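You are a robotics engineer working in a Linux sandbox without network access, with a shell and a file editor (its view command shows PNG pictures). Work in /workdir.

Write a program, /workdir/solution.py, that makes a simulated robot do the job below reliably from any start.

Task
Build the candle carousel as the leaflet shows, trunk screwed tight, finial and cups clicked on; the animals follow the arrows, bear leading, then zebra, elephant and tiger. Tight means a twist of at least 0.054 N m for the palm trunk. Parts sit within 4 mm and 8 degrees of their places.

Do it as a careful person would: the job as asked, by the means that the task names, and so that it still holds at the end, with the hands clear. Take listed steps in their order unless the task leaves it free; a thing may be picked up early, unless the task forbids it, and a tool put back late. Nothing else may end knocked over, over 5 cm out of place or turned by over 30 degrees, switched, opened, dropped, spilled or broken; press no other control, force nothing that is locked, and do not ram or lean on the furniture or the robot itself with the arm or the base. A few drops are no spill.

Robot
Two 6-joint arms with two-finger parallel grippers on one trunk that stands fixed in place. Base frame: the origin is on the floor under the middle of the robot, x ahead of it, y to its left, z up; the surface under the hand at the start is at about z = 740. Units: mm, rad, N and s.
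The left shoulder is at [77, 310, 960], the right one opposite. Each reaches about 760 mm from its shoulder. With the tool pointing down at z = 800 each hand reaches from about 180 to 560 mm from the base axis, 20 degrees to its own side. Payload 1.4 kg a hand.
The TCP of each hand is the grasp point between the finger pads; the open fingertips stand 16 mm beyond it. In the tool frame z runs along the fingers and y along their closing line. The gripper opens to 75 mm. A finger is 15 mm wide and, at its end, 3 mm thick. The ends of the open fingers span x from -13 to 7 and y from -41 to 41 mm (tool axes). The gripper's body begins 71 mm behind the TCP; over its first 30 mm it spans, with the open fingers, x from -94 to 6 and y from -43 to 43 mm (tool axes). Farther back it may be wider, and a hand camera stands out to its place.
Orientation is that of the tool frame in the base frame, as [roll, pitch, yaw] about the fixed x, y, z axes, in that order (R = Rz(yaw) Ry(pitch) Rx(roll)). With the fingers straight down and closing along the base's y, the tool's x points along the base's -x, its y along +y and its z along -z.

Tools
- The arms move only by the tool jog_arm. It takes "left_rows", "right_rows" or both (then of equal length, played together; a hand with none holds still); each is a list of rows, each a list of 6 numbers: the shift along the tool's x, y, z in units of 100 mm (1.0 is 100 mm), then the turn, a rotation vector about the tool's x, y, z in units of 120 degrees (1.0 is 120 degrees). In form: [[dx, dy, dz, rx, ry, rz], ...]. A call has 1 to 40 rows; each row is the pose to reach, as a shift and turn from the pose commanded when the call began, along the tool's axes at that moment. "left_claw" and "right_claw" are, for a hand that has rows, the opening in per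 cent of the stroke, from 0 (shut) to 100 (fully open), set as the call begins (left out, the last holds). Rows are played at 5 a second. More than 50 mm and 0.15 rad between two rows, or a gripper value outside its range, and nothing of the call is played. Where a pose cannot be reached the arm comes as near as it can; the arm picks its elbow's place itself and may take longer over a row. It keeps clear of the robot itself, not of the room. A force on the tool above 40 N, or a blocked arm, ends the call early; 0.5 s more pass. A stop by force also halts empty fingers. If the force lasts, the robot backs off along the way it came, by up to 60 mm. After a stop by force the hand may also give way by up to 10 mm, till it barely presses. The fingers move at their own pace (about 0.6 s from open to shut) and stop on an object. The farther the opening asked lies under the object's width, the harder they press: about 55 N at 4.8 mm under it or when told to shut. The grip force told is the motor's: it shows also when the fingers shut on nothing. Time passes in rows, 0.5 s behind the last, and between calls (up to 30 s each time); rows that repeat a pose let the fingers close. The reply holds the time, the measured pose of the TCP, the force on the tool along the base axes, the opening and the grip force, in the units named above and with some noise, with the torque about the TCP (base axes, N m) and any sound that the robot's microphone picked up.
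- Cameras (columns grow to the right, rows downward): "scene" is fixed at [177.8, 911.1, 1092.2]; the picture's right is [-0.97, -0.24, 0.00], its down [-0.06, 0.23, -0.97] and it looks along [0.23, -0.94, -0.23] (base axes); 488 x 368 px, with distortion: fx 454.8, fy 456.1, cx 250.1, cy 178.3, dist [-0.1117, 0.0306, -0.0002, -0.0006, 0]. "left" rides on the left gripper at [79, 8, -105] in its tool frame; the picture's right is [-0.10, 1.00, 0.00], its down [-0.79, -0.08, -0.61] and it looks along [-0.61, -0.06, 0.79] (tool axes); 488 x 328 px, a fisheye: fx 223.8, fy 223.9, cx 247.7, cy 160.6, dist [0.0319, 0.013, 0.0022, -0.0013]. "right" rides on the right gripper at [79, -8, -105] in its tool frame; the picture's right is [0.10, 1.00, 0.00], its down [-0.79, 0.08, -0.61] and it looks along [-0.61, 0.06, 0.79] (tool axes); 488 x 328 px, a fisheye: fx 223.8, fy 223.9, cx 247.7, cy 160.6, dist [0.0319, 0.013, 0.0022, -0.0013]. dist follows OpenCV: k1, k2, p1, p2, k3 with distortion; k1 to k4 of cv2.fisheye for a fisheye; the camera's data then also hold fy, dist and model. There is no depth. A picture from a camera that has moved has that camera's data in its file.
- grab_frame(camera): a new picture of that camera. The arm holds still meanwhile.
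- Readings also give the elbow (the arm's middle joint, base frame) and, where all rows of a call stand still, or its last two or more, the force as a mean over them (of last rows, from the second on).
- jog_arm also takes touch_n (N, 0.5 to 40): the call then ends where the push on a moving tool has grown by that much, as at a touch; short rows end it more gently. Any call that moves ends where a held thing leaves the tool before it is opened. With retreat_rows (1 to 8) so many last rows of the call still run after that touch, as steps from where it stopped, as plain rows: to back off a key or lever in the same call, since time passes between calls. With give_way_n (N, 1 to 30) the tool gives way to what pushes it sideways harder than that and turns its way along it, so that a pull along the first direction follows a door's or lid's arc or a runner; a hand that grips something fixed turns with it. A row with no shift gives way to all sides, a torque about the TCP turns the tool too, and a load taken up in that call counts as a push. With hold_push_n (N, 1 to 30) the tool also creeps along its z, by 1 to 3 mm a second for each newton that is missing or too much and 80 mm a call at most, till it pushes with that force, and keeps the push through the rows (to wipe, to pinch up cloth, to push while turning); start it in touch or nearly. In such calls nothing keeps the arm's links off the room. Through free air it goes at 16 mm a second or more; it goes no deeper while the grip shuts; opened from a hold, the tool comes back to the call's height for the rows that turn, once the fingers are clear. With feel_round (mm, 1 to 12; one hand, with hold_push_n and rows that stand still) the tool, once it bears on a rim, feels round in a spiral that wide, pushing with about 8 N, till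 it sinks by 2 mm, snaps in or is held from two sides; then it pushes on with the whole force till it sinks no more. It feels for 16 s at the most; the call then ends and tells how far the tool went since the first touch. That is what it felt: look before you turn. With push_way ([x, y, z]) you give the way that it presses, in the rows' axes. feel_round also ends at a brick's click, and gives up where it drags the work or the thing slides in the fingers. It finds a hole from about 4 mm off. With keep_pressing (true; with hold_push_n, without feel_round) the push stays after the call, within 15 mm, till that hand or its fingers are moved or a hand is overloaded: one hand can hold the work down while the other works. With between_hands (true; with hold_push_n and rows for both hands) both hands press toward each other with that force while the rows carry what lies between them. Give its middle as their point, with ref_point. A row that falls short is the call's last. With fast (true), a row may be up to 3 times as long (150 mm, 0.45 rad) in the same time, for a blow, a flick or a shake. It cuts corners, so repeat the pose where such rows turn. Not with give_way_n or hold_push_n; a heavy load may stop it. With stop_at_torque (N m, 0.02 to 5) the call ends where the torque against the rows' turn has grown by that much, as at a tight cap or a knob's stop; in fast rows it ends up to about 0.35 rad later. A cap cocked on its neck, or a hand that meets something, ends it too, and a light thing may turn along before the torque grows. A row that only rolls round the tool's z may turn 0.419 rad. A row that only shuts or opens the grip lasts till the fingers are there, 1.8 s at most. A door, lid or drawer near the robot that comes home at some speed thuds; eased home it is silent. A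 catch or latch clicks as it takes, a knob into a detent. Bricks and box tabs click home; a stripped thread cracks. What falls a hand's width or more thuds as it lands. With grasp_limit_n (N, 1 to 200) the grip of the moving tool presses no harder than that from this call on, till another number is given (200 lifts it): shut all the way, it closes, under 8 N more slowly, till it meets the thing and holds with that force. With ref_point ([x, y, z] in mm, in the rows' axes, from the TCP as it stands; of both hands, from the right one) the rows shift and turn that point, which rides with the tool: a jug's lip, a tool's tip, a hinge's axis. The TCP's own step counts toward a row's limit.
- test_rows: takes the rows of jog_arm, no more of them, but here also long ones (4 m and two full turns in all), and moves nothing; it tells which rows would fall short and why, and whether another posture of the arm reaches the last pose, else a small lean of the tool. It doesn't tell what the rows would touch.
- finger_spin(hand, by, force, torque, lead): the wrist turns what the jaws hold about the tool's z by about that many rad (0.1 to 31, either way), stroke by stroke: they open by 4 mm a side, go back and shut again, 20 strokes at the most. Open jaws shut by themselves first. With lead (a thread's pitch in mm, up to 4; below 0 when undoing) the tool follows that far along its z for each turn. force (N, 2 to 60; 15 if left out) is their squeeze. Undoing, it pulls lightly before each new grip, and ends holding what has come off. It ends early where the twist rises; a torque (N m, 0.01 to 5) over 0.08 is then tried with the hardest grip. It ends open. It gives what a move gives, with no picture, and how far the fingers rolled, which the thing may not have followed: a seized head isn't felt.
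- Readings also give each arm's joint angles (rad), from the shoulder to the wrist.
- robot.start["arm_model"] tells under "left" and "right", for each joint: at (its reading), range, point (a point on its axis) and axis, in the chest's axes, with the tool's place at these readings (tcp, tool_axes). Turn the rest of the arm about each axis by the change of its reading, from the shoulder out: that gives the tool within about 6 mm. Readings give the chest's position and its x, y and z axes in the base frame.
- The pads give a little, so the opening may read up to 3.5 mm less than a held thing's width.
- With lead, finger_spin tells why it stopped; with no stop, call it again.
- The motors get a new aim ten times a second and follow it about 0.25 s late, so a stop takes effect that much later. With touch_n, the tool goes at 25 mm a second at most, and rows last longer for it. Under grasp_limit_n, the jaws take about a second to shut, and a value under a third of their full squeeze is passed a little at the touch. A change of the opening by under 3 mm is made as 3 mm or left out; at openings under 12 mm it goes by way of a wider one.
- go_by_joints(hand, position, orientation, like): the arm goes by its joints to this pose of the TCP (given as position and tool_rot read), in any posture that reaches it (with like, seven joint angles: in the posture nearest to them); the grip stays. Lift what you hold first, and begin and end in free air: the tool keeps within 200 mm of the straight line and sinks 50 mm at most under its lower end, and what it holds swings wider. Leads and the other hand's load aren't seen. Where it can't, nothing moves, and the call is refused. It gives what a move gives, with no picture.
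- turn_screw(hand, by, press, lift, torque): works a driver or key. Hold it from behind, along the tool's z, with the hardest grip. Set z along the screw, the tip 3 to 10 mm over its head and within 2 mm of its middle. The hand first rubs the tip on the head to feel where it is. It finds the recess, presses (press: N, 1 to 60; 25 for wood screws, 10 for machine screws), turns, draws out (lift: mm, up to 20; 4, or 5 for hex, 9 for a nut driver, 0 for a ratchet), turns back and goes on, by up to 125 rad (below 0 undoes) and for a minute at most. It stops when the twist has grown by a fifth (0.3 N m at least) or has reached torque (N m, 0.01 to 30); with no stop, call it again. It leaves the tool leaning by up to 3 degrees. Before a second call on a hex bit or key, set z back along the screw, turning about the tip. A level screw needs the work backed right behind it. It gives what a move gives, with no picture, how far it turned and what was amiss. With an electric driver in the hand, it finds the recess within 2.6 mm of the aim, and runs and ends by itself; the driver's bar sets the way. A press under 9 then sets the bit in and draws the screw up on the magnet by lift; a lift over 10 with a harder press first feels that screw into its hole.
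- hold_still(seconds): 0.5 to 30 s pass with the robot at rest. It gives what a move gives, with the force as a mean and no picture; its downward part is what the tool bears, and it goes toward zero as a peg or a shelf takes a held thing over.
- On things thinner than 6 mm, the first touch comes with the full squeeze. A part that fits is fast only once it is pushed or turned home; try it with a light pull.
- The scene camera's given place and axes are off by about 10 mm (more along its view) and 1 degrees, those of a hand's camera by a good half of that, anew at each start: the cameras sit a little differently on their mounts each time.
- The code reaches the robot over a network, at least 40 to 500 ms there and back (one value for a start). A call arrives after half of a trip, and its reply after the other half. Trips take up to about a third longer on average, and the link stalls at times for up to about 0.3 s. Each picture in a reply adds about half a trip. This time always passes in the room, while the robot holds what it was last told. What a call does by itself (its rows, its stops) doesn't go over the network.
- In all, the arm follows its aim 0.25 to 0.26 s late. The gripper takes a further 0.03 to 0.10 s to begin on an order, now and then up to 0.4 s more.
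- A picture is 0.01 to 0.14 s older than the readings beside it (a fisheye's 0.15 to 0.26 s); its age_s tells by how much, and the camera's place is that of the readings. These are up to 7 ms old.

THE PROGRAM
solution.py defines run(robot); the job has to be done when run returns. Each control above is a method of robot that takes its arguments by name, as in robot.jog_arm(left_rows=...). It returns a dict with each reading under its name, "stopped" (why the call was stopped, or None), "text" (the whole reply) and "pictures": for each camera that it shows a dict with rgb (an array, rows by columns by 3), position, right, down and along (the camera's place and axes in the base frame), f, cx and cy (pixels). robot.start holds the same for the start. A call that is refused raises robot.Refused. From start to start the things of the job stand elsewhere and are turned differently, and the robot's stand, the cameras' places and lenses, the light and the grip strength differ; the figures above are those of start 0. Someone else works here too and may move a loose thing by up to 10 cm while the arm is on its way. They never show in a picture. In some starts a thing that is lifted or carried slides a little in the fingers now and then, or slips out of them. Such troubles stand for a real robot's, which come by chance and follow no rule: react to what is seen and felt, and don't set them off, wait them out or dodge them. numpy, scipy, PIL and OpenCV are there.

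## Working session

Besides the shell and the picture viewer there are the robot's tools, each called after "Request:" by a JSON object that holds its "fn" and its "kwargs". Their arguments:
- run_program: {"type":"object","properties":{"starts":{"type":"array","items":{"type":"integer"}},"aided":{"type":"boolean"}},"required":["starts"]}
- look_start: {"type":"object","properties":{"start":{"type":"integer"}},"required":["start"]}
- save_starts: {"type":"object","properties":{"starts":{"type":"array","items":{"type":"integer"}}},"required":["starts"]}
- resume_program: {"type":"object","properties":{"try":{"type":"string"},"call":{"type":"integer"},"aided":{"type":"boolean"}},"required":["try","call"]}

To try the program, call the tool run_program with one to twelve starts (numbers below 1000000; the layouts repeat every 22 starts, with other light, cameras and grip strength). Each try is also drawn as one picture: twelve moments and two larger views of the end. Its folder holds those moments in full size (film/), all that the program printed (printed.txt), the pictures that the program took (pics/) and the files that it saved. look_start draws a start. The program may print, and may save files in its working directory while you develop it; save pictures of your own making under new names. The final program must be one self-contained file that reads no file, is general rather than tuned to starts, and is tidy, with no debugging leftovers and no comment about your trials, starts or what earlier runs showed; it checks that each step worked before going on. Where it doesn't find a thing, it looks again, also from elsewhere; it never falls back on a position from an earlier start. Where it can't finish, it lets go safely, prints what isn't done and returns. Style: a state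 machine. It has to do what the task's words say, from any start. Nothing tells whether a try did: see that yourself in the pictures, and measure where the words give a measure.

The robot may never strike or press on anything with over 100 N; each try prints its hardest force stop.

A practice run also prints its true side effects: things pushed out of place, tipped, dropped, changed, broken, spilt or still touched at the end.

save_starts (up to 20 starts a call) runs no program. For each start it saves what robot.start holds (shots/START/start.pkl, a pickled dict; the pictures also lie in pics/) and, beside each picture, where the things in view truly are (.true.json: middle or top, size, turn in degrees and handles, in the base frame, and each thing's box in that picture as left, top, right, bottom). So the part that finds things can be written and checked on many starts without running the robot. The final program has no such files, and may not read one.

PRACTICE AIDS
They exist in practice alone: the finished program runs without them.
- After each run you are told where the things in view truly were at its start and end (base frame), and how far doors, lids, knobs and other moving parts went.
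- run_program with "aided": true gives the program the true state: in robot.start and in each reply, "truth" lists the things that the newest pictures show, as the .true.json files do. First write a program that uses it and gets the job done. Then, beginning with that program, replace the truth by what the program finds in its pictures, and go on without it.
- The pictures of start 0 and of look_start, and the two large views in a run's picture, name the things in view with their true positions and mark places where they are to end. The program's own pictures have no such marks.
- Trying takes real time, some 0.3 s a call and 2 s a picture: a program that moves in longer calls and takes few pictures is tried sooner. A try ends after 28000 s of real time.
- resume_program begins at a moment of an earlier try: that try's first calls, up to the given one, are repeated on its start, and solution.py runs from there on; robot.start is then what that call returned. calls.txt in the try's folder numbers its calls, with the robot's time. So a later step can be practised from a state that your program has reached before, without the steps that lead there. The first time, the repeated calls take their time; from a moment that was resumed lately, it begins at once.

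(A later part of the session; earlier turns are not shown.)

```bash
cd /workdir && cat src/a_kin.py src/b_cam.py
```

```text
import re

import cv2
import numpy as np
from scipy import linalg, ndimage, sparse
from scipy.spatial.transform import Rotation

cv2.setNumThreads(1)

# ---------------------------------------------------------------- geometry

UP = np.array([0.0, 0.0, 1.0])
DOWN = np.diag([-1.0, 1.0, -1.0])
TABLE = 740.0


def rot_x(a):
    c, s = np.cos(a), np.sin(a)
    return np.array([[1, 0, 0], [0, c, -s], [0, s, c]])


def rot_y(a):
    c, s = np.cos(a), np.sin(a)
    return np.array([[c, 0, s], [0, 1, 0], [-s, 0, c]])


def rot_z(a):
    c, s = np.cos(a), np.sin(a)
    return np.array([[c, -s, 0], [s, c, 0], [0, 0, 1]])


def turn(vector):
    return Rotation.from_rotvec(vector).as_matrix()


def turn_between(a, b):
    """The rotation vector, in base axes, that takes orientation a to b."""
    return Rotation.from_matrix(b @ a.T).as_rotvec()


def wrap(angle, period=2 * np.pi):
    return (angle + period / 2) % period - period / 2


def norm(v):
    return np.linalg.norm(v, axis=-1)


def unit(v):
    return v / np.maximum(norm(v), 1e-9)[..., None]


def heading(angle):
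    return np.array([np.cos(angle), np.sin(angle), 0.0])


def bearing(v):
    return np.arctan2(v[1], v[0])


def skew(v):
    o = np.zeros(len(v))
    return np.stack([o, -v[:, 2], v[:, 1], v[:, 2], o, -v[:, 0], -v[:, 1], v[:, 0], o], 1).reshape(-1, 3, 3)


def tool_axes(yaw, pitch, roll=0.0):
    """Fingers down, swung forward by pitch and facing yaw (rad)."""
    return rot_z(yaw) @ rot_y(-pitch) @ rot_x(roll) @ DOWN


# -------------------------------------------------------------- kinematics

SIDES = ("right", "left")
SHOULDER = {"right": np.array([60.0, -300.0, 960.0]), "left": np.array([60.0, 300.0, 960.0])}
UPPER_ARM, FOREARM, FOREARM_BEND, WRIST_LINK = 264.0, np.hypot(245, 60), np.arctan2(245, 60), 74.0
WRIST_TO_TCP = np.array([44.0, 0.0, 166.3])
JOINT_LOW = np.array([-2.5, -1.535, -1.535, -3.106, -1.535, -2.059])
JOINT_HIGH = np.array([2.5, 2.059, 1.483, -0.035, 1.535, 2.059])


def chain(side, q):
    """Joint origins, joint axes, TCP and tool axes for six joint angles."""
    swing = rot_z(q[0])
    pitch_axis = swing[:, 1]
    link = swing @ rot_y(q[1] + q[2] + q[3])
    shoulder = SHOULDER[side] + 20 * swing[:, 0]
    elbow = shoulder + UPPER_ARM * (swing @ rot_y(q[1]))[:, 2]
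    hinge = elbow + FOREARM * (swing @ rot_y(q[1] + q[2] + FOREARM_BEND))[:, 2]
    wrist = hinge - WRIST_LINK * link[:, 2]
    axes = link @ rot_x(q[4]) @ rot_z(q[5]) @ DOWN
    return (np.array([SHOULDER[side], shoulder, elbow, hinge, wrist, wrist]),
            np.array([UP, pitch_axis, pitch_axis, pitch_axis, link[:, 0], -axes[:, 2]]),
            wrist + axes @ WRIST_TO_TCP, axes)


def forward(side, q):
    return chain(side, q)[2:]


def jacobian(side, q, point=None):
    """Shift of a point that rides with the tool, and its turn, for each joint."""
    origins, joint_axes, tcp, _ = chain(side, q)
    return np.vstack([np.cross(joint_axes, (tcp if point is None else point) - origins).T, joint_axes.T])


def inverse(side, position, axes):
    """Joint angles for poses, with the reach (mm) and joint travel (rad) left over."""
    wrist = position - axes @ WRIST_TO_TCP - SHOULDER[side]
    q0 = np.arctan2(wrist[..., 1], wrist[..., 0])
    c, s = np.cos(q0)[..., None], np.sin(q0)[..., None]
    m = axes @ DOWN
    ahead, across = c * m[..., 0, :] + s * m[..., 1, :], c * m[..., 1, :] - s * m[..., 0, :]
    lean = np.arctan2(ahead[..., 2], m[..., 2, 2])
    x = np.hypot(wrist[..., 0], wrist[..., 1]) - 20 + WRIST_LINK * np.sin(lean)
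    z = wrist[..., 2] + WRIST_LINK * np.cos(lean)
    span = np.hypot(x, z)
    bend = np.arccos(np.clip((span ** 2 - UPPER_ARM ** 2 - FOREARM ** 2) / (2 * UPPER_ARM * FOREARM), -1, 1))
    q1 = np.arctan2(x, z) - np.arctan2(FOREARM * np.sin(bend), UPPER_ARM + FOREARM * np.cos(bend))
    q2 = bend - FOREARM_BEND
    q = np.stack([q0, q1, q2, lean - q1 - q2, np.arcsin(np.clip(-across[..., 2], -1, 1)),
                  np.arctan2(across[..., 0], across[..., 1])], -1)
    return q, UPPER_ARM + FOREARM - span, np.minimum(q - JOINT_LOW, JOINT_HIGH - q).min(-1)


def holding_torques(side, q):
    """Rough torques (N m) with which the joints bear the arm's weight."""
    origins, joint_axes, tcp, axes = chain(side, q)
    masses = ((1.5, origins[1:3].mean(0), 2), (1.0, origins[2:4].mean(0), 3),
              (0.8, origins[4], 4), (0.7, origins[4] + 70 * axes[:, 2], 6))
    torques = np.zeros(6)
    for mass, centre, joints in masses:
        torques[:joints] += 9.81e-3 * mass * np.cross(joint_axes, centre - origins)[:joints, 2]
    return torques

# ----------------------------------------------------------------- cameras

MOUNT = {"right": (np.array([79.25, -7.8, -104.8]), turn([-0.5336, -0.4841, 1.4153])),
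         "left": (np.array([79.25, 7.8, -104.8]), turn([-0.4966, -0.5476, 1.6016]))}
SAG = np.array([0.0, 0.8, 0.6, 6.0, 20.0, 0.0]) * 1e-3   # rad per N m of holding torque
PLAY = 2.0e-3                                            # backlash of the first joint, rad


class Lens:
    """The fisheye model of a hand camera."""

    def __init__(self, picture):
        self.focal = np.array([picture["f"], picture["fy"]])
        self.centre = np.array([picture["cx"], picture["cy"]])
        self.terms = np.r_[np.asarray(picture["dist"])[::-1], 1.0]
        self.size = np.array(picture["rgb"].shape[1::-1])
        self.angles = np.linspace(0, 1.5, 1500)
        self.radii = self.angles * np.polyval(self.terms, self.angles ** 2)

    def pixels(self, points):
        r = np.maximum(np.hypot(points[..., 0], points[..., 1]), 1e-9)
        angle = np.minimum(np.arctan2(r, points[..., 2]), 1.5)
        scale = angle * np.polyval(self.terms, angle * angle) / r
        return self.centre + self.focal * points[..., :2] * scale[..., None]

    def rays(self, pixels):
        flat = (pixels - self.centre) / self.focal
        r = np.maximum(norm(flat), 1e-9)
        angle = np.interp(r, self.radii, self.angles)
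        return np.concatenate([flat * (np.sin(angle) / r)[..., None], np.cos(angle)[..., None]], -1)


class Calibration:
    """How one arm's joints and camera truly sit, against what is read."""

    def __init__(self, side):
        self.side = side
        self.offsets = np.zeros(6)
        self.shift = np.zeros(3)
        self.twist = np.zeros(3)

    def true_joints(self, q):
        return q + self.offsets - SAG * holding_torques(self.side, q)

    def motor_joints(self, q):
        return q - self.offsets + SAG * holding_torques(self.side, q)

    def mount(self):
        place, axes = MOUNT[self.side]
        return place + self.shift, turn(self.twist) @ axes

    def finger_terms(self):
        return np.zeros((6, 6)), np.zeros(6)


class Shot:
    """A hand camera's picture and where the hand was when it was taken."""

    def __init__(self, rgb, lens, calibration, joints, width):
        self.rgb, self.lens, self.calibration, self.joints, self.width = rgb, lens, calibration, joints, width
        self.side = calibration.side
        self.slack = np.zeros(6)
        self.locate()

    def locate(self):
        self.true_joints = self.calibration.true_joints(self.joints) + self.slack
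        self.tcp, self.tool = forward(self.side, self.true_joints)
        place, axes = self.calibration.mount()
        self.place, self.axes = self.tcp + self.tool @ place, self.tool @ axes

    def pixels(self, points):
        return self.lens.pixels((points - self.place) @ self.axes)

    def rays(self, pixels):
        return self.lens.rays(pixels) @ self.axes.T

    def on_level(self, pixels, z):
        rays = self.rays(pixels)
        return self.place + rays * ((z - self.place[2]) / np.minimum(rays[..., 2], -1e-3))[..., None]


def joints_of_picture(side, picture):
    """The motor angles that go with a picture's camera place."""
    place, axes = MOUNT[side]
    tool = Rotation.from_matrix(np.array([picture["right"], picture["down"], picture["along"]]).T @ axes.T).as_matrix()
    return inverse(side, np.asarray(picture["position"]) - tool @ place, tool)[0]


# A finger in slices: z along the tool, its back's x, its thickness.  Its front lies at x = FINGER_FRONT.
FINGER = np.array([[15.0, -4, 2.5], [5, -13, 3.8], [-15, -30, 7], [-28, -43, 12.5], [-42, -61, 18], [-55, -88, 23], [-72, -94, 23]])
FINGER_FRONT = 7.0


def hand_mask(shot, margin):
    """The pixels that the picture's own hand, or the rim of the lens, covers."""
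    place, axes = shot.calibration.mount()
    blocks = [[(x, y, z) for x in np.linspace(-94, 7, 4) for y in np.linspace(-45, 45, 7) for z in (-67, -100, -140)]]
    for side in (-1, 1):
        for pair in zip(FINGER, FINGER[1:]):
            blocks.append([(x, side * (shot.width / 2 + y), z) for z, back, thick in pair
                           for x, y in ((FINGER_FRONT, 0), (FINGER_FRONT, thick), (back, 0), (back, 3))])
    mask = np.zeros(shot.rgb.shape[:2], np.uint8)
    for block in blocks:
        outline = cv2.convexHull(shot.lens.pixels((np.array(block) - place) @ axes).astype(np.float32))
        cv2.fillConvexPoly(mask, np.round(outline * 16).astype(np.int32), 1, shift=4)
    rows, columns = np.ogrid[:mask.shape[0], :mask.shape[1]]
    mask |= np.hypot(columns - shot.lens.centre[0], rows - shot.lens.centre[1]) > 1.1 * shot.lens.focal[0]
    return cv2.dilate(mask, cv2.getStructuringElement(cv2.MORPH_ELLIPSE, (2 * margin + 1,) * 2)) > 0
```

```bash
cd /workdir && cat src/c_cal.py src/x_arm.py src/x_e3.py; cat viz.py up.py tab.py
```

```text
# -------------------------------------------------------- self-calibration

CALIBRATION_SPREAD = np.r_[0.012, 0.008, 0.008, 0.035, 0.035, 0.02, [5.0] * 3, [0.008] * 3]
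JOINT_SLACK = np.array([0.8, 0.5, 0.5, 0.5, 0.6, 0.5]) * 1e-3


def features(shot):
    """Rays and descriptors of the corners that a picture shows beside the hand."""
    sift = cv2.SIFT_create(contrastThreshold=0.015, enable_precise_upscale=True)
    points, codes = sift.detectAndCompute(cv2.cvtColor(shot.rgb, cv2.COLOR_RGB2GRAY),
                                          (~hand_mask(shot, 6)).astype(np.uint8))
    small = [i for i, point in enumerate(points) if point.size < 10]
    if len(small) < 2:
        return np.tile(UP, (2, 1)), np.zeros((2, 128), np.float32)
    codes = codes[small]
    return shot.lens.rays(np.array([points[i].pt for i in small])), np.sqrt(codes / codes.sum(1, keepdims=True))


def match_features(codes):
    """Pairs of feature numbers that look alike, counted through all pictures."""
    first = np.cumsum([0] + [len(c) for c in codes])
    pairs = []
    for i in range(len(codes)):
        for j in range(i):
            alike = codes[i] @ codes[j].T
            rows, best = np.arange(len(alike)), alike.argmax(1)
            mutual = alike.argmax(0)[best] == rows
            score = alike[rows, best]
            alike[rows, best] = 0
            good = mutual & (1 - score < 0.55 * (1 - alike.max(1)))
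            pairs.append(np.stack([first[i] + rows[good], first[j] + best[good]], 1))
    return np.vstack(pairs)


def link_tracks(shots, shot_of, rays, pairs, tolerance):
    """Joins the pairs whose rays meet into points seen thrice or more."""
    origins = np.array([s.place for s in shots])[shot_of]
    ways = np.einsum("nij,nj->ni", np.array([s.axes for s in shots])[shot_of], rays)
    a, b = pairs.T
    normal, base = np.cross(ways[a], ways[b]), origins[b] - origins[a]
    square = np.maximum((normal ** 2).sum(1), 1e-9)
    along_a = (np.cross(base, ways[b]) * normal).sum(1) / square
    along_b = (np.cross(base, ways[a]) * normal).sum(1) / square
    end_a, end_b = origins[a] + ways[a] * along_a[:, None], origins[b] + ways[b] * along_b[:, None]
    meet = ((np.minimum(along_a, along_b) > 60) & (np.maximum(along_a, along_b) < 1000)
            & (norm(end_a - end_b) < tolerance * (along_a + along_b) / 2) & (end_a[:, 2] > TABLE - 20 - 800 * tolerance))
    graph = sparse.coo_matrix((np.ones(meet.sum()), (a[meet], b[meet])), shape=(len(rays),) * 2)
    label = sparse.csgraph.connected_components(graph, directed=False)[1]
    key = label * len(shots) + shot_of
    keep = np.bincount(key)[key] == 1
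    keep &= np.bincount(label[keep], minlength=label.max() + 1)[label] >= 3
    point_of = np.unique(label[keep], return_inverse=True)[1]
    across = np.eye(3) - ways[keep, :, None] * ways[keep, None]
    matrices = sum_by(point_of, across) + 1e-6 * np.eye(3)
    targets = sum_by(point_of, np.einsum("nij,nj->ni", across, origins[keep]))
    return keep, point_of, np.linalg.solve(matrices, targets[..., None])[..., 0]


def sum_by(index, values, count=None):
    total = np.zeros((count or index.max() + 1,) + values.shape[1:])
    np.add.at(total, index, values)
    return total


def adjust_bundle(shots, calibrations, shot_of, point_of, rays, points, scale):
    """One Gauss-Newton step on the calibrations, the pictures' joints and the points."""
    count, focal = len(shots), shots[0].lens.focal[0]
    to_point = points[point_of] - np.array([s.place for s in shots])[shot_of]
    way = unit(to_point)
    seen = np.einsum("nij,nj->ni", np.array([s.axes for s in shots])[shot_of], rays)
    error = (way - seen) * focal
    weight = (1 / (1 + (norm(error) / scale) ** 2) / max(0.7 * scale, 0.5))[:, None, None]
    by_point = weight * (np.eye(3) - way[:, :, None] * way[:, None]) * (focal / norm(to_point))[:, None, None]
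    by_camera = np.concatenate([-by_point, weight * skew(seen) * focal], 2)
    weighted = error[..., None] * weight
    point_inverse = np.linalg.inv(sum_by(point_of, by_point.mT @ by_point) + 1e-6 * np.eye(3))
    point_slope = sum_by(point_of, by_point.mT @ weighted)[..., 0]
    coupling = np.zeros((count, 6, len(points), 3))
    coupling[shot_of, :, point_of, :] = by_camera.mT @ by_point
    eased = np.einsum("apj,pjk->apk", coupling.reshape(6 * count, -1, 3), point_inverse).reshape(6 * count, -1)
    coupling = coupling.reshape(6 * count, -1)
    normal = linalg.block_diag(*sum_by(shot_of, by_camera.mT @ by_camera, count)) - eased @ coupling.T
    slope = sum_by(shot_of, by_camera.mT @ weighted, count).ravel() - eased @ point_slope.ravel()

    link = np.zeros((6 * count, 24 + 6 * count))
    for i, shot in enumerate(shots):
        rows, first = slice(6 * i, 6 * i + 6), 12 * SIDES.index(shot.side)
        link[rows, first:first + 6] = link[rows, 24 + 6 * i:30 + 6 * i] = jacobian(shot.side, shot.true_joints, shot.place)
        link[rows, first + 6:first + 12] = np.kron(np.eye(2), shot.tool)
    state = np.concatenate([np.r_[c.offsets, c.shift, c.twist] for c in calibrations] + [s.slack for s in shots])
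    prior = np.r_[np.tile(CALIBRATION_SPREAD, 2), np.tile(JOINT_SLACK, count)] ** -2
    normal, slope = link.T @ normal @ link + np.diag(prior), link.T @ slope + prior * state
    for i, calibration in enumerate(calibrations):
        own = slice(12 * i + 6, 12 * i + 12)
        finger_normal, finger_slope = calibration.finger_terms()
        normal[own, own] += finger_normal
        slope[own] += finger_slope
    step = -np.linalg.solve(normal, slope)
    state += step
    for i, calibration in enumerate(calibrations):
        calibration.offsets, calibration.shift, calibration.twist = np.split(state[12 * i:12 * i + 12], [6, 9])
    for i, shot in enumerate(shots):
        shot.slack = state[24 + 6 * i:30 + 6 * i]
        shot.locate()
    pull = point_slope + (coupling.T @ (link @ step)).reshape(-1, 3)
    return points - np.einsum("pjk,pk->pj", point_inverse, pull), norm(error)


def calibrate(shots, calibrations):
    """Fits both arms' calibrations to the pictures; gives each picture's count of agreeing corners."""
    rays, codes = zip(*(features(s) for s in shots))
    shot_of = np.repeat(np.arange(len(shots)), [len(r) for r in rays])
    rays, pairs = np.vstack(rays), match_features(codes)
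    for tolerance, scales in ((0.12, (30, 20, 12, 8, 5, 3, 2)), (0.012, (2, 1.5, 1, 1, 1))):
        keep, point_of, points = link_tracks(shots, shot_of, rays, pairs, tolerance)
        for scale in scales:
            points, error = adjust_bundle(shots, calibrations, shot_of[keep], point_of, rays[keep], points, scale)
    return np.bincount(shot_of[keep][error < 1], minlength=len(shots))
import pickle,time,os
np.set_printoptions(precision=1,suppress=True,linewidth=190)
LOG=[]
def extra(r):
    return [l for l in r['text'].split('\n') if not l.startswith(('t:','left_','right_','chest','right joints allow','left joints allow'))]
def canon(side,q):
    s=1 if side=='right' else -1
    return np.array([s*q[0],q[1],q[3]-np.pi/2,q[4]-np.pi/2,-s*(q[5]-np.pi/2),-s*q[6]])
def ori(y=0,p=0,r=0): return tool_axes(*np.radians([y,p,r]))
class X:
    robot=None; truth={}; calls=0
def call(name,**kw):
    r=getattr(X.robot,name)(**kw); X.calls+=1
    for t in r.get('truth') or []: X.truth[t['name']]=t
    X.all=r.get('truth')
    if 't' in r:
        X.last=r
        for a in X.arms: a.update(r)
    return r
def tr(name): return [t for n,t in X.truth.items() if name in n][0]
def trs(name): t=tr(name); return f"{name}{[int(v) for v in t['centre']]} y{t['yaw']:.0f} T{t['tilt']}"
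BAND=np.array([7,14,16,18,10,9])*1e-3
class XArm:
    def __init__(s,side):
        s.side=side; s.cal=Calibration(side); s.q=None; s.play=0; s.aim=None; s.bias=np.zeros(6)
    def update(s,r):
        q=canon(s.side,r[s.side+'_joint angles'])
        q=(q+inverse(s.side,np.array(r[s.side+'_position']),forward(s.side,q)[1])[0])/2 if inverse(s.side,*forward(s.side,q))[1]>10 else q
        if s.q is not None: s.play=np.clip(s.play-(q[0]-s.q[0]),-PLAY,PLAY)
        else: s.aim=q.copy()
        s.q=q; s.F=np.array(r[s.side+'_contact_force']); s.M=np.array(r[s.side+'_moment']); s.w=r[s.side+'_width']; s.g=r[s.side+'_grasp_force']
        s.tq=s.cal.true_joints(q+np.eye(6)[0]*s.play); s.p,s.R=forward(s.side,s.tq)
    def toq(s,p,R):
        q,sl,m=inverse(s.side,np.array(p,float),R); q=s.cal.motor_joints(q)
        if sl<1 or min((q-JOINT_LOW).min(),(JOINT_HIGH-q).min())<0.01: raise Exception(f'unreachable {p} {sl} {q}')
        return q
    def rows(s,qs):
        p0,R0=forward(s.side,s.aim); o=[]
        for q in qs:
            p,R=forward(s.side,q); o.append([float(v) for v in np.r_[R0.T@(p-p0)/100,Rotation.from_matrix(R0.T@R).as_rotvec()/np.radians(120)]])
        return o
    def play_q(s,qs,claw=None,free=True,**kw):
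        for i in range(0,len(qs),40):
            kw[s.side+'_rows']=s.rows(qs[i:i+40])
            if claw is not None: kw[s.side+'_claw']=float(claw/0.75)
            r=call('jog_arm',**kw); s.aim=qs[i:i+40][-1].copy(); s.r=r
            if r['stopped']: s.aim=s.q.copy(); break
        if free: s.aim=np.clip(s.aim,s.q-BAND*1.3,s.q+BAND*1.3)
        if (r['stopped'] and 'touch_n' not in kw) or 'reach' in r['text']: print('!!',s.side,r['stopped'],extra(r))
        return r
    def joint(s,p,R,hold=0,**kw):
        q=s.toq(p,R); s.goal=np.array(p,float),R; s.bias[:]=0
        n=1
        while True:
            qs=[s.aim+(q-s.aim)*k/n for k in range(n+1)]; P=[forward(s.side,x) for x in qs]
            if max(max(norm(a[0]-b[0])/38,norm(turn_between(a[1],b[1]))/0.14) for a,b in zip(P,P[1:]))<1: break
            n+=1
        return s.play_q(qs[1:]+[q]*hold,**kw)
    def line(s,p,R=None,step=20,hold=0,**kw):
        p0,R0=s.goal; R=R0 if R is None else R; p=np.array(p,float); w=turn_between(R0,R)
        n=int(max(1,np.ceil(norm(p-p0)/step),np.ceil(norm(w)/0.12)))
        qs=[s.toq(p0+(p-p0)*k/n,turn(w*k/n)@R0)+s.bias for k in range(1,n+1)]; s.goal=p,R
        r=s.play_q(qs+[qs[-1]]*hold,**kw)
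        if r['stopped']: s.goal=s.p.copy(),R; s.bias[:]=0
        return r
    def by(s,d,**kw): return s.line(s.goal[0]+d,**kw)
    def settle(s,tol=0.5,n=6):
        for i in range(n):
            e=s.goal[0]-s.p
            if norm(e*[1,1,.5])<tol: break
            s.bias+=np.linalg.solve(jacobian(s.side,s.tq),np.r_[e,turn_between(s.R,s.goal[1])*0.3])*(1 if i<2 else 0.7); s.line(*s.goal,hold=1)
        return s.p-s.goal[0]
    def grip(s,w,f=None,**kw):
        if f: kw['grasp_limit_n']=f
        return s.play_q([s.aim]*(6 if f else 1),claw=w,free=False,**kw)
    def look(s,tag=None):
        r=call('grab_frame',camera=s.side); p=r['pictures'][s.side]
        q=joints_of_picture(s.side,p); q[0]+=s.play
        sh=Shot(p['rgb'],Lens(p),s.cal,q,s.w); sh.tag=tag; sh.truth=r.get('truth'); LOG.append(sh); return sh
def save():
    pickle.dump([dict(rgb=x.rgb,side=x.side,joints=x.joints,width=x.width,tag=x.tag,truth=x.truth,slack=x.slack) for x in LOG],open('shots.pkl','wb'))
    pickle.dump({a.side:vars(a.cal) for a in X.arms},open('cal.pkl','wb'))
def mark(name):
    print('MARK',name,X.calls); pickle.dump((X.calls,X.truth,[{k:(vars(v) if k=='cal' else v) for k,v in vars(a).items() if k!='r'} for a in X.arms]),open(name+'.pkl','wb'))
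VIEWS=[(290,330,960,0,-12,0),(420,330,950,0,0,0),(560,320,950,0,22,0),(520,200,960,20,30,-25),(400,230,950,80,5,0),(300,130,950,30,-5,0),(430,110,960,25,8,20),(560,100,960,20,42,0),(420,170,950,-30,18,-15),(370,170,960,-70,5,10),(330,270,1000,0,30,25),(300,20,1000,35,25,-20),(400,0,980,60,35,0)]
def begin(robot,resume=None):
    X.robot=robot; X.arms=a,b=XArm('right'),XArm('left')
    if resume:
        X.calls,X.truth,st=pickle.load(open('/workdir/runs/'+resume+'.pkl','rb'))
        for x,d in zip(X.arms,st): vars(x.cal).update(d.pop('cal')); vars(x).update(d)
        return a,b
    for t in robot.start['truth']: X.truth[t['name']]=t
    for x in X.arms: x.update(robot.start)
    b.joint([280,430,1000],ori())
    for x,sg in ((a,1),(b,-1)):
        for px,y,z,yaw,pitch,roll in VIEWS:
            try: x.joint([px,-sg*y,z],ori(sg*yaw,pitch,sg*roll),hold=1); x.look('cal')
            except Exception as e: print(e)
        x.joint([300,-sg*300,980],ori(0,10))
    print(calibrate(LOG,[a.cal,b.cal])); call('hold_still',seconds=0.5); mark('cal')
    return a,b
def az(a,p): return np.degrees(bearing(np.array(p)-SHOULDER[a.side]))
def at(p,R,g=(0,0,8)): return np.array(p,float)-R@np.array(g,float)
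def pick(a,p,R,w,f=20,g=(0,0,8),tag=None,top=900):
    t=at(p,R,g); a.joint([*t[:2],top],R,claw=w); a.line(t+[0,0,35],hold=1); a.settle(1); a.look(tag); a.line(t,step=10,hold=1); e=a.settle(0.7); a.look(tag)
    a.grip(0,f); print('picked',tag,'err',e,'w',a.w,'g',a.g,'after',a.p-t); a.look(tag); a.bias[:]=0; a.line([*t[:2],top])
def sweep(a,t,R,name,offs,depth,touch=4,above=8):
    for o in offs:
        p=t+[o[0],o[1],above]; a.line(p,R,hold=1); e=a.settle(0.4); p0=a.p.copy(); f0=a.F.copy()
        r=a.by([0,0,-above-depth],step=2,touch_n=touch,free=False,hold=2)
        print(o,'from',p0-t,'to',a.p-t,'F',a.F-f0,'w',a.w,'stop' if r['stopped'] else '',trs(name),trs('base'),extra(r) if o is offs[0] else '')
        a.bias[:]=0; a.line([*a.goal[0][:2],t[2]+above+4],step=8)
def run(robot):
  a,b=begin(robot)
  try:
    c=np.array(tr('base')['centre'])
    for name,x,yaws,d,zc in (('collar',a,(39,),80,802),('bear',a,(11,50),85,812),('crown',a,(0,),110,805),('tiger',a,(49,),90,812),('zebra',b,(-40,-80),90,815),('finial',b,(-40,-90),85,805),('cup',b,(-30,),90,810),('turntable',a,(0,-20),120,825),('fan',a,(-5,),120,830)):
        p=np.array(tr(name)['centre'])
        for yaw in yaws:
          for pitch,dd,z in ((0,25,880),(20,d*.7,zc+40),(42,d,zc+15)):
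            R=ori(yaw,pitch); cam=np.r_[p[:2],z]-dd*heading(np.radians(yaw)); t=cam-R@MOUNT[x.side][0]
            t[2]=max(t[2],808)
            try: x.toq(t,R); x.joint([*t[:2],900],R); x.line(t,hold=1); x.look(name); x.by([0,0,900-t[2]])
            except Exception as e: print(name,yaw,pitch,str(e)[:40])
        if name in('tiger','cup'): x.joint([300,SHOULDER[x.side][1],980],ori(0,10))
    for yaw,pitch,d,z in ((22,0,-50,870),(60,10,-40,860),(22,30,0,830),(-10,40,0,820),(22,45,-70,815),(50,45,40,830)):
        a.joint(np.r_[c[:2],z]+d*heading(np.radians(yaw)),ori(yaw,pitch),hold=1); a.look('base')
    a.by([0,0,80])
    R=ori(30,20); p=np.array(tr('collar')['centre']); pick(a,p+[0,0,3],R,45,tag='collar'); print(trs('collar')); mark('collar')
    t=at([c[0],c[1],811],R); a.joint(t+[0,0,40],R); a.look('collar'); print(trs('collar'),a.p+a.R@[0,0,8])
    sweep(a,t,R,'collar',[(x,0) for x in range(-4,5)]+[(0,y) for y in range(-4,5)],12)
  finally: save()
import numpy as np, cv2
def plane_view(rgb,pix,origin,ex,ey,xr,yr,sc=8,grid=10,gamma=0.7):
    xs=np.arange(xr[0],xr[1],1/sc); ys=np.arange(yr[1],yr[0],-1/sc)
    P=np.asarray(origin,float)+xs[None,:,None]*np.asarray(ex,float)+ys[:,None,None]*np.asarray(ey,float)
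    uv=pix(P).astype(np.float32)
    im=cv2.remap(np.ascontiguousarray(rgb[:,:,::-1]),uv[...,0],uv[...,1],cv2.INTER_CUBIC)
    im=(255*(im/255.)**gamma).astype(np.uint8)
    if grid:
        for x in np.arange(np.ceil(xr[0]/grid)*grid,xr[1],grid):
            u=int(round((x-xr[0])*sc)); im[::4,u]=(255,255,0); cv2.putText(im,'%g'%x,(u+2,im.shape[0]-4),0,0.4,(0,255,255))
        for y in np.arange(np.ceil(yr[0]/grid+1e-6)*grid,yr[1],grid):
            v=int(round((yr[1]-y)*sc)); im[v,::4]=(255,255,0); cv2.putText(im,'%g'%y,(2,v-2),0,0.4,(0,255,255))
    return im
def sheet(path,ims,cols):
    h=max(i.shape[0] for i in ims)+2; w=max(i.shape[1] for i in ims)+2; rows=(len(ims)+cols-1)//cols
    o=np.zeros((rows*h,cols*w,3),np.uint8)
    for k,i in enumerate(ims): o[k//cols*h:k//cols*h+i.shape[0],k%cols*w:k%cols*w+i.shape[1]]=i
    cv2.imwrite(path,o)
import sys,cv2,numpy as np
# usage: up.py out scale files...
out=sys.argv[1]; s=float(sys.argv[2]); cols=int(sys.argv[3])
ims=[cv2.resize(cv2.imread(f),None,fx=s,fy=s,interpolation=cv2.INTER_CUBIC) for f in sys.argv[4:]]
h=max(i.shape[0] for i in ims); w=max(i.shape[1] for i in ims)
rows=(len(ims)+cols-1)//cols
o=np.zeros((rows*h,cols*w,3),np.uint8)
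for k,i in enumerate(ims):
    o[k//cols*h:k//cols*h+i.shape[0],k%cols*w:k%cols*w+i.shape[1]]=i
cv2.imwrite(out,o)
import json,pickle,numpy as np
def truth(s):
    th={}
    for c in ['scene','right','left']:
        for t in json.load(open(f'shots/{s}/pics/000_{c}.true.json'))['things']:
            th[(t['name'],tuple(t['centre']))]=t
    return [th[k] for k in sorted(th)]
if __name__=='__main__':
  for s in range(26):
    d=pickle.load(open(f'shots/{s}/start.pkl','rb'))
    o=[]
    for t in truth(s):
        n=t['name'].split()[-1][:5]
        if n=='candl' and any(x.startswith('candl') for x in o): continue
        o.append(f"{n}({t['centre'][0]:.0f},{t['centre'][1]:.0f},{t['yaw']:.0f}"+(f",T{t['tilt']}" if t['tilt'] else '')+")")
    print(s,'z',truth(s)[0]['foot_top_z'][0],'chest',d['chest position'],'L',d['left_position'],'R',d['right_position'],'\n   ',' '.join(o))
```

```bash
cd /workdir && ls runs/007_start11 && cat runs/007_start11/printed.txt | head -60; python3 tab.py | head -60
```

```text
cal.pkl
calls.txt
film
film.png
pics
printed.txt
shots.pkl
solution.py
[ 46 105 222 247 212 173 197 250 220 216 221 252 226 100 170 158 251  37  83 112 185 148  58 213 237 224]
MARK cal 56
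!! right None ["right hand out of reach, approached as far as the arm can: row 4 (row 4: the arm would meet the robot's body; short by 15.0 mm and 0.0 rad)"]
!! right None ["right hand out of reach, approached as far as the arm can: row 1 (row 1: the arm would meet the robot's body; short by 8.0 mm and 0.017 rad)"]
!! right None ["right hand out of reach, approached as far as the arm can: row 4 (row 4: the arm would meet the robot's body; short by 17.0 mm and 0.0 rad)"]
!! right None ["right hand out of reach, approached as far as the arm can: row 1 (row 1: the arm would meet the robot's body; short by 8.0 mm and 0.017 rad)"]
!! right None ["right hand out of reach, approached as far as the arm can: row 3 (row 3: the arm would meet the robot's body; short by 3.0 mm and 0.052 rad)"]
!! right None ["right hand out of reach, approached as far as the arm can: row 1 (row 1: the arm would meet the robot's body; short by 12.0 mm and 0.052 rad)"]
crown 0 20 row 1 steps farther than a row can; noth
crown 0 42 unreachable [ 216.  -331.2  808. ] 456.2
!! right None ["right hand out of reach, approached as far as the arm can: row 4 (row 4: the arm would meet the robot's body; short by 14.0 mm and 0.0 rad)"]
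!! right None ["right hand out of reach, approached as far as the arm can: row 1 (row 1: the arm would meet the robot's body; short by 9.0 mm and 0.017 rad)"]
!! left None ["left hand out of reach, approached as far as the arm can: row 4 (row 4: the arm would meet the robot's body; short by 16.0 mm and 0.0 rad)"]
!! left None ["left hand out of reach, approached as far as the arm can: row 1 (row 1: the arm would meet the robot's body; short by 11.0 mm and 0.017 rad)"]
!! left None ["left hand out of reach, approached as far as the arm can: row 4 (row 4: the arm would meet the robot's body; short by 16.0 mm and 0.0 rad)"]
!! left None ["left hand out of reach, approached as far as the arm can: row 4 (row 4: the arm would meet the robot's body; short by 3.0 mm and 0.0 rad)"]
!! left None ["left hand out of reach, approached as far as the arm can: row 1 (row 1: the arm would meet the robot's body; short by 5.0 mm and 0.0 rad)"]
!! left None ["left hand out of reach, approached as far as the arm can: row 3 (row 3: the arm would meet the robot's body; short by 15.0 mm and 0.0 rad)"]
!! left None ["left hand out of reach, approached as far as the arm can: row 1 (row 1: the arm would meet the robot's body; short by 18.0 mm and 0.017 rad)"]
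!! left None ["left hand out of reach, approached as far as the arm can: row 4 (row 4: the arm would meet the robot's body; short by 20.0 mm and 0.0 rad)"]
!! left None ["left hand out of reach, approached as far as the arm can: row 1 (row 1: the arm would meet the robot's body; short by 11.0 mm and 0.017 rad)"]
!! left None ["left hand out of reach, approached as far as the arm can: row 3 (row 3: the arm would meet the robot's body; short by 17.0 mm and 0.0 rad)"]
!! left None ["left hand out of reach, approached as far as the arm can: row 1 (row 1: the arm would meet the robot's body; short by 21.0 mm and 0.017 rad)"]
!! left None ["left hand out of reach, approached as far as the arm can: row 3 (row 3: the arm would meet the robot's body; short by 18.0 mm and 0.0 rad)"]
!! left None ["left hand out of reach, approached as far as the arm can: row 1 (row 1: the arm would meet the robot's body; short by 22.0 mm and 0.017 rad)"]
!! left None ["left hand out of reach, approached as far as the arm can: row 2 (row 2: the arm would meet the robot's body; short by 5.0 mm and 0.0 rad)"]
!! left None ["left hand out of reach, approached as far as the arm can: row 1 (row 1: the arm would meet the robot's body; short by 25.0 mm and 0.017 rad)"]
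turntable 0 0 unreachable [ 542.2 -344.2  808. ] 0.521
turntable -20 0 unreachable [ 541.6 -363.2  808. ] -0.18
!! right None ["right hand out of reach, approached as far as the arm can: row 6 (row 6: the arm would meet the robot's body; short by 7.0 mm and 0.0 rad)"]
!! right None ["right hand out of reach, approached as far as the arm can: row 1 (row 1: the arm would meet the robot's body; short by 5.0 mm and 0.0 rad)"]
!! right None ["right hand out of reach, approached as far as the arm can: row 1 (row 1: the arm would meet the robot's body; short by 7.0 mm and 0.017 rad)"]
!! right None ["right hand out of reach, approached as far as the arm can: row 1 (row 1: the arm would meet the robot's body; short by 9.0 mm and 0.017 rad)"]
!! right None ["right hand out of reach, approached as far as the arm can: row 1 (row 1: the arm would meet the robot's body; short by 11.0 mm and 0.017 rad)"]
!! right None ["right hand out of reach, approached as far as the arm can: row 1 (row 1: the arm would meet the robot's body; short by 13.0 mm and 0.017 rad)"]
!! right None ["right hand out of reach, approached as far as the arm can: row 1 (row 1: the arm would meet the robot's body; short by 20.0 mm and 0.017 rad)"]
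Traceback (most recent call last):
  File "solution.py", line 490, in run
    R=ori(30,20); p=np.array(tr('collar')['centre']); pick(a,p+[0,0,3],R,45,tag='collar'); print(trs('collar')); mark('collar')
                                                      ~~~~^^^^^^^^^^^^^^^^^^^^^^^^^^^^^^^
  File "solution.py", line 466, in pick
    t=at(p,R,g); a.joint([*t[:2],top],R,claw=w); a.line(t+[0,0,35],hold=1); a.settle(1); a.look(tag); a.line(t,step=10,hold=1); e=a.settle(0.7); a.look(tag)
                                                                                                                                  ~~~~~~~~^^^^^
  File "solution.py", line 432, in settle
    s.bias+=np.linalg.solve(jacobian(s.side,s.tq),np.r_[e,turn_between(s.R,s.goal[1])*0.3])*(1 if i<2 else 0.7); s.line(*s.goal,hold=1)
                                                                                                                 ~~~~~~^^^^^^^^^^^^^^^^
  File "solution.py", line 424, in line
    r=s.play_q(qs+[qs[-1]]*hold,**kw)
  File "solution.py", line 407, in play_q
    r=call('jog_arm',**kw); s.aim=qs[i:i+40][-1].copy(); s.r=r
  File "solution.py", line 374, in call
    r=getattr(X.robot,name)(**kw); X.calls+=1
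0 z 740.0 chest [0.1, 0.1, 960.1] L [275.0, 447.0, 1009.3] R [344.0, -195.7, 959.1] 
    colla(389,12,-13) finia(612,-92,63,T85) cup(636,-19,72) base(485,-131,-91) fan(428,-360,100) turnt(595,-342,123) crown(322,-300,98) trunk(592,66,88) candl(389,123,88) bear(316,-58,-130) eleph(370,184,131) tiger(291,55,34) zebra(276,190,2)
1 z 740.0 chest [0.1, 0.0, 960.1] L [275.9, 446.3, 957.7] R [341.4, -197.0, 958.8] 
    colla(387,-69,5) finia(443,177,121,T85) cup(744,87,102) base(533,-115,-90) fan(483,-344,92) turnt(649,-323,143) crown(356,-275,81) trunk(648,60,90) candl(443,110,90) bear(372,-135,81) eleph(391,-5,88) tiger(705,-144,-90) zebra(366,-197,148)
2 z 740.0 chest [-0.2, -0.1, 960.1] L [297.9, 405.1, 993.0] R [294.5, -262.7, 959.0] 
    colla(446,-347,-161) finia(679,58,130,T85) cup(358,-17,1,T18) base(524,-205,-91) fan(406,-462,91) turnt(586,-382,99) crown(346,-344,108) trunk(598,-40,90) candl(393,10,90) bear(572,93,107) eleph(371,100,-180) tiger(307,-84,-169) zebra(331,-252,70)
3 z 740.0 chest [-0.0, 0.0, 960.1] L [291.1, 419.1, 1000.6] R [330.4, -220.8, 992.7] 
    colla(350,-154,176) finia(659,106,-18,T85) cup(384,-41,-65) base(562,-134,-179) fan(478,-410,100) turnt(627,-386,-66) crown(346,-383,-70) trunk(648,10,90) candl(443,60,90) bear(399,-275,110) eleph(342,52,-77) tiger(438,146,133) zebra(423,-130,58)
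4 z 740.0 chest [0.1, 0.1, 959.8] L [276.3, 443.3, 1008.7] R [375.4, -191.8, 958.1] 
    colla(556,-255,-131) finia(728,-174,-75,T85) cup(375,-76,101) cup(567,195,-99) base(573,-123,-89) fan(530,-362,95) turnt(686,-362,-77) crown(421,-227,-97) candl(451,117,86) bear(384,103,-11) eleph(385,-14,-113) tiger(454,182,82) zebra(420,-338,133)
5 z 740.0 chest [0.0, -0.1, 960.1] L [276.2, 440.1, 1003.0] R [301.9, -141.4, 959.0] 
    colla(330,-66,66) finia(542,21,170,T85) cup(442,192,-74) base(533,-115,-90) fan(489,-347,93) turnt(639,-297,-78) crown(376,-209,-180) trunk(648,60,90) candl(443,110,90) bear(388,-145,34) eleph(348,158,-55) tiger(393,-49,99) zebra(321,30,88)
6 z 740.0 chest [-0.2, 0.0, 960.1] L [281.4, 434.8, 958.1] R [328.6, -219.3, 959.1] 
    colla(349,-45,-84) finia(554,50,82,T85) cup(271,14,96) base(483,-115,-90) fan(423,-355,105) turnt(570,-316,-75) crown(309,-167,-123) trunk(586,62,91) candl(381,110,91) bear(307,75,-154) eleph(296,-66,102) tiger(500,192,-96) zebra(299,-418,20)
7 z 740.0 chest [-0.1, -0.1, 960.0] L [278.3, 438.2, 986.1] R [350.8, -181.4, 959.0] 
    colla(605,-174,-50) finia(606,-49,92,T85) cup(393,60,90) base(461,-80,-88) fan(423,-350,93) turnt(572,-299,-71) crown(291,-158,122) trunk(598,60,90) candl(393,110,90) bear(305,41,84) eleph(292,167,45) tiger(296,-366,-29) zebra(388,-234,5)
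8 z 740.0 chest [-0.1, -0.0, 959.9] L [274.8, 448.2, 958.1] R [333.0, -212.5, 959.0] 
    colla(294,-89,34) finia(279,-27,-153,T85) cup(724,111,60) base(433,-115,-90) fan(362,-360,94) turnt(532,-309,-76) crown(271,-259,110) trunk(551,64,92) candl(345,107,92) bear(518,172,-119) eleph(614,178,120) tiger(291,67,83) zebra(239,199,-63)
9 z 740.0 chest [0.1, -0.1, 960.2] L [296.8, 400.2, 958.5] R [319.4, -296.5, 959.1] 
    colla(664,-122,-54) finia(613,148,43,T85) cup(572,91,157) base(533,-165,-90) fan(472,-437,175) turnt(638,-370,-100) crown(371,-256,-151) trunk(619,-16,93) candl(412,21,93) bear(454,151,20) eleph(353,-122,122) tiger(353,-391,90) zebra(443,94,65)
10 z 740.0 chest [-0.1, -0.0, 960.0] L [278.7, 436.9, 993.5] R [299.5, -147.8, 1012.9] 
    colla(355,-245,118) finia(492,175,9,T85) cup(603,105,-146) base(433,-115,-90) fan(407,-352,95) turnt(556,-384,95) crown(284,-294,97) trunk(517,36,84) candl(318,106,84) bear(292,-47,-60) eleph(629,183,52) tiger(368,178,9) zebra(260,-157,68)
11 z 740.0 chest [-0.1, 0.1, 960.0] L [265.6, 72.0, 1003.7] R [292.4, -161.7, 1023.8] 
    colla(255,-140,24) finia(209,21,-90,T85) cup(318,166,-1) base(383,-165,-90) fan(329,-386,96) turnt(488,-352,-73) crown(197,-339,-97) trunk(486,15,87) candl(284,75,87) bear(227,-218,101) eleph(508,139,2) tiger(199,-57,139) zebra(208,102,157)
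12 z 740.0 chest [0.1, 0.1, 960.1] L [314.9, 117.5, 958.8] R [355.7, -220.4, 958.6] 
    colla(302,-280,-171) finia(419,105,143,T85) cup(379,162,-157) base(472,-147,-91) fan(320,-392,97) turnt(527,-372,-73) crown(296,-153,-147) trunk(548,7,94) candl(340,43,94) bear(251,52,25) eleph(264,201,90) tiger(424,-350,81) zebra(233,-52,95)
13 z 740.0 chest [0.1, -0.1, 960.2] L [297.4, 402.8, 957.1] R [355.8, -273.1, 959.1] 
    colla(655,-261,137) finia(558,57,-81,T85) cup(339,-269,-49) base(483,-215,-90) fan(428,-460,100) turnt(572,-413,-79) crown(319,-362,115) trunk(515,-71,86) candl(314,-6,86) bear(289,135,-121) eleph(654,-5,97) tiger(305,-493,-70) zebra(418,-347,103)
14 z 740.0 chest [0.1, 0.2, 960.0] L [313.0, 356.6, 956.9] R [273.8, -283.4, 958.6] 
    colla(301,-138,44) finia(663,23,144,T85) cup(625,-278,-122) base(483,-215,-90) fan(456,-446,110) turnt(617,-386,-180) crown(324,-335,113) trunk(541,-66,80) candl(347,17,80) bear(418,80,-163) eleph(351,-206,67) tiger(477,90,107) zebra(342,-451,-79)
15 z 740.0 chest [0.1, 0.0, 960.0] L [273.0, 443.9, 956.8] R [338.4, -203.4, 959.0] 
    colla(232,-42,-82) finia(557,-93,-19,T85) cup(371,209,-111) base(433,-115,-90) fan(326,-343,172) turnt(493,-322,178) crown(254,-206,-166) trunk(539,57,93) candl(332,97,93) bear(292,-93,159) eleph(261,75,-72) tiger(299,-26,132) zebra(228,-137,168)
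16 z 740.0 chest [-0.0, 0.0, 960.2] L [293.5, 408.7, 957.6] R [283.7, -176.0, 1022.2] 
    colla(335,-381,-83) finia(662,-50,55,T85) cup(351,17,31) base(533,-115,-90) fan(487,-336,91) turnt(621,-296,-78) crown(366,-254,105) trunk(664,60,89) candl(460,115,89) bear(682,-14,175) eleph(331,-170,143) tiger(451,193,84) zebra(374,-50,-8)
17 z 740.0 chest [-0.1, -0.1, 960.1] L [287.8, 423.7, 990.5] R [320.1, -231.8, 960.1] 
    colla(682,-417,32) finia(683,148,140,T85) cup(619,194,33) base(584,-91,-86) fan(473,-371,100) turnt(638,-328,-95) crown(381,-262,105) trunk(648,60,90) candl(443,110,90) bear(427,-182,130) eleph(353,57,84) tiger(330,6,-21) zebra(418,-46,-87)
18 z 740.0 chest [-0.1, 0.0, 960.0] L [289.3, 422.7, 958.5] R [329.2, -217.7, 1004.1] 
    colla(357,48,80) cup(273,-14,-162) cup(339,108,163) base(417,-148,172) fan(429,-405,97) turnt(602,-379,-60) crown(291,-318,81) trunk(612,6,87) candl(410,66,87) bear(335,-13,-1) eleph(385,158,177) tiger(282,-173,-88) zebra(477,-294,-10)
19 z 740.0 chest [0.2, -0.0, 960.1] L [320.4, 98.1, 960.0] R [301.9, -141.3, 1006.9] 
    colla(359,-59,-89) finia(670,144,2,T85) cup(430,149,-72) base(555,-116,167) fan(498,-338,84) turnt(661,-323,17) crown(375,-270,113) trunk(635,44,92) candl(428,87,92) bear(314,173,-93) eleph(363,76,8) tiger(357,8,125) zebra(397,200,31)
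20 z 740.0 chest [-0.0, -0.0, 959.9] L [314.9, 115.6, 959.6] R [301.9, -140.2, 960.0] 
    colla(359,-178,130) finia(689,72,158,T85) cup(405,-101,94) base(567,-124,-1) fan(472,-407,95) turnt(626,-300,175) crown(341,-382,63) trunk(636,14,89) candl(432,68,89) bear(413,135,27) eleph(342,129,-18) tiger(542,149,-120) zebra(346,66,47)
21 z 740.0 chest [-0.1, -0.1, 960.0] L [287.1, 422.8, 957.7] R [287.1, -171.2, 1028.1] 
    colla(338,-84,179) finia(681,-175,-70,T85) cup(586,147,-46) base(531,-160,-88) fan(486,-402,90) turnt(639,-346,-76) crown(332,-327,33) trunk(628,-12,84) candl(429,58,84) bear(525,122,-18) eleph(452,148,45) tiger(363,-150,114) zebra(318,-225,88)
22 z 740.0 chest [-0.1, 0.0, 959.9] L [271.8, 447.1, 957.5] R [311.4, -123.0, 959.3] 
    colla(389,12,-13) finia(612,-92,63,T85) cup(636,-19,72) base(485,-131,-91) fan(428,-360,100) turnt(595,-342,123) crown(322,-300,98) trunk(592,66,88) candl(389,123,88) bear(316,-58,-130) eleph(370,184,131) tiger(291,55,34) zebra(276,190,2)
23 z 740.0 chest [0.1, 0.1, 960.0] L [277.9, 444.3, 1015.6] R [349.2, -183.7, 958.7] 
    colla(387,-69,5) finia(443,177,121,T85) cup(744,87,102) base(533,-115,-90) fan(483,-344,92) turnt(649,-323,143) crown(356,-275,81) trunk(648,60,90) candl(443,110,90) bear(372,-135,81) eleph(391,-5,88) tiger(705,-144,-90) zebra(366,-197,148)
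24 z 740.0 chest [-0.0, -0.0, 960.1] L [298.3, 403.5, 958.3] R [329.7, -217.6, 958.9] 
    colla(446,-347,-161) finia(679,58,130,T85) cup(358,-17,1,T18) base(524,-205,-91) fan(406,-462,91) turnt(586,-382,99) crown(346,-344,108) trunk(598,-40,90) candl(393,10,90) bear(572,93,107) eleph(371,100,-180) tiger(307,-84,-169) zebra(331,-252,70)
25 z 740.0 chest [-0.1, -0.0, 959.9] L [292.0, 419.7, 999.1] R [342.1, -202.4, 959.6] 
    colla(350,-154,176) finia(659,106,-18,T85) cup(384,-41,-65) base(562,-134,-179) fan(478,-410,100) turnt(627,-386,-66) crown(346,-383,-70) trunk(648,10,90) candl(443,60,90) bear(399,-275,110) eleph(342,52,-77) tiger(438,146,133) zebra(423,-130,58)
```

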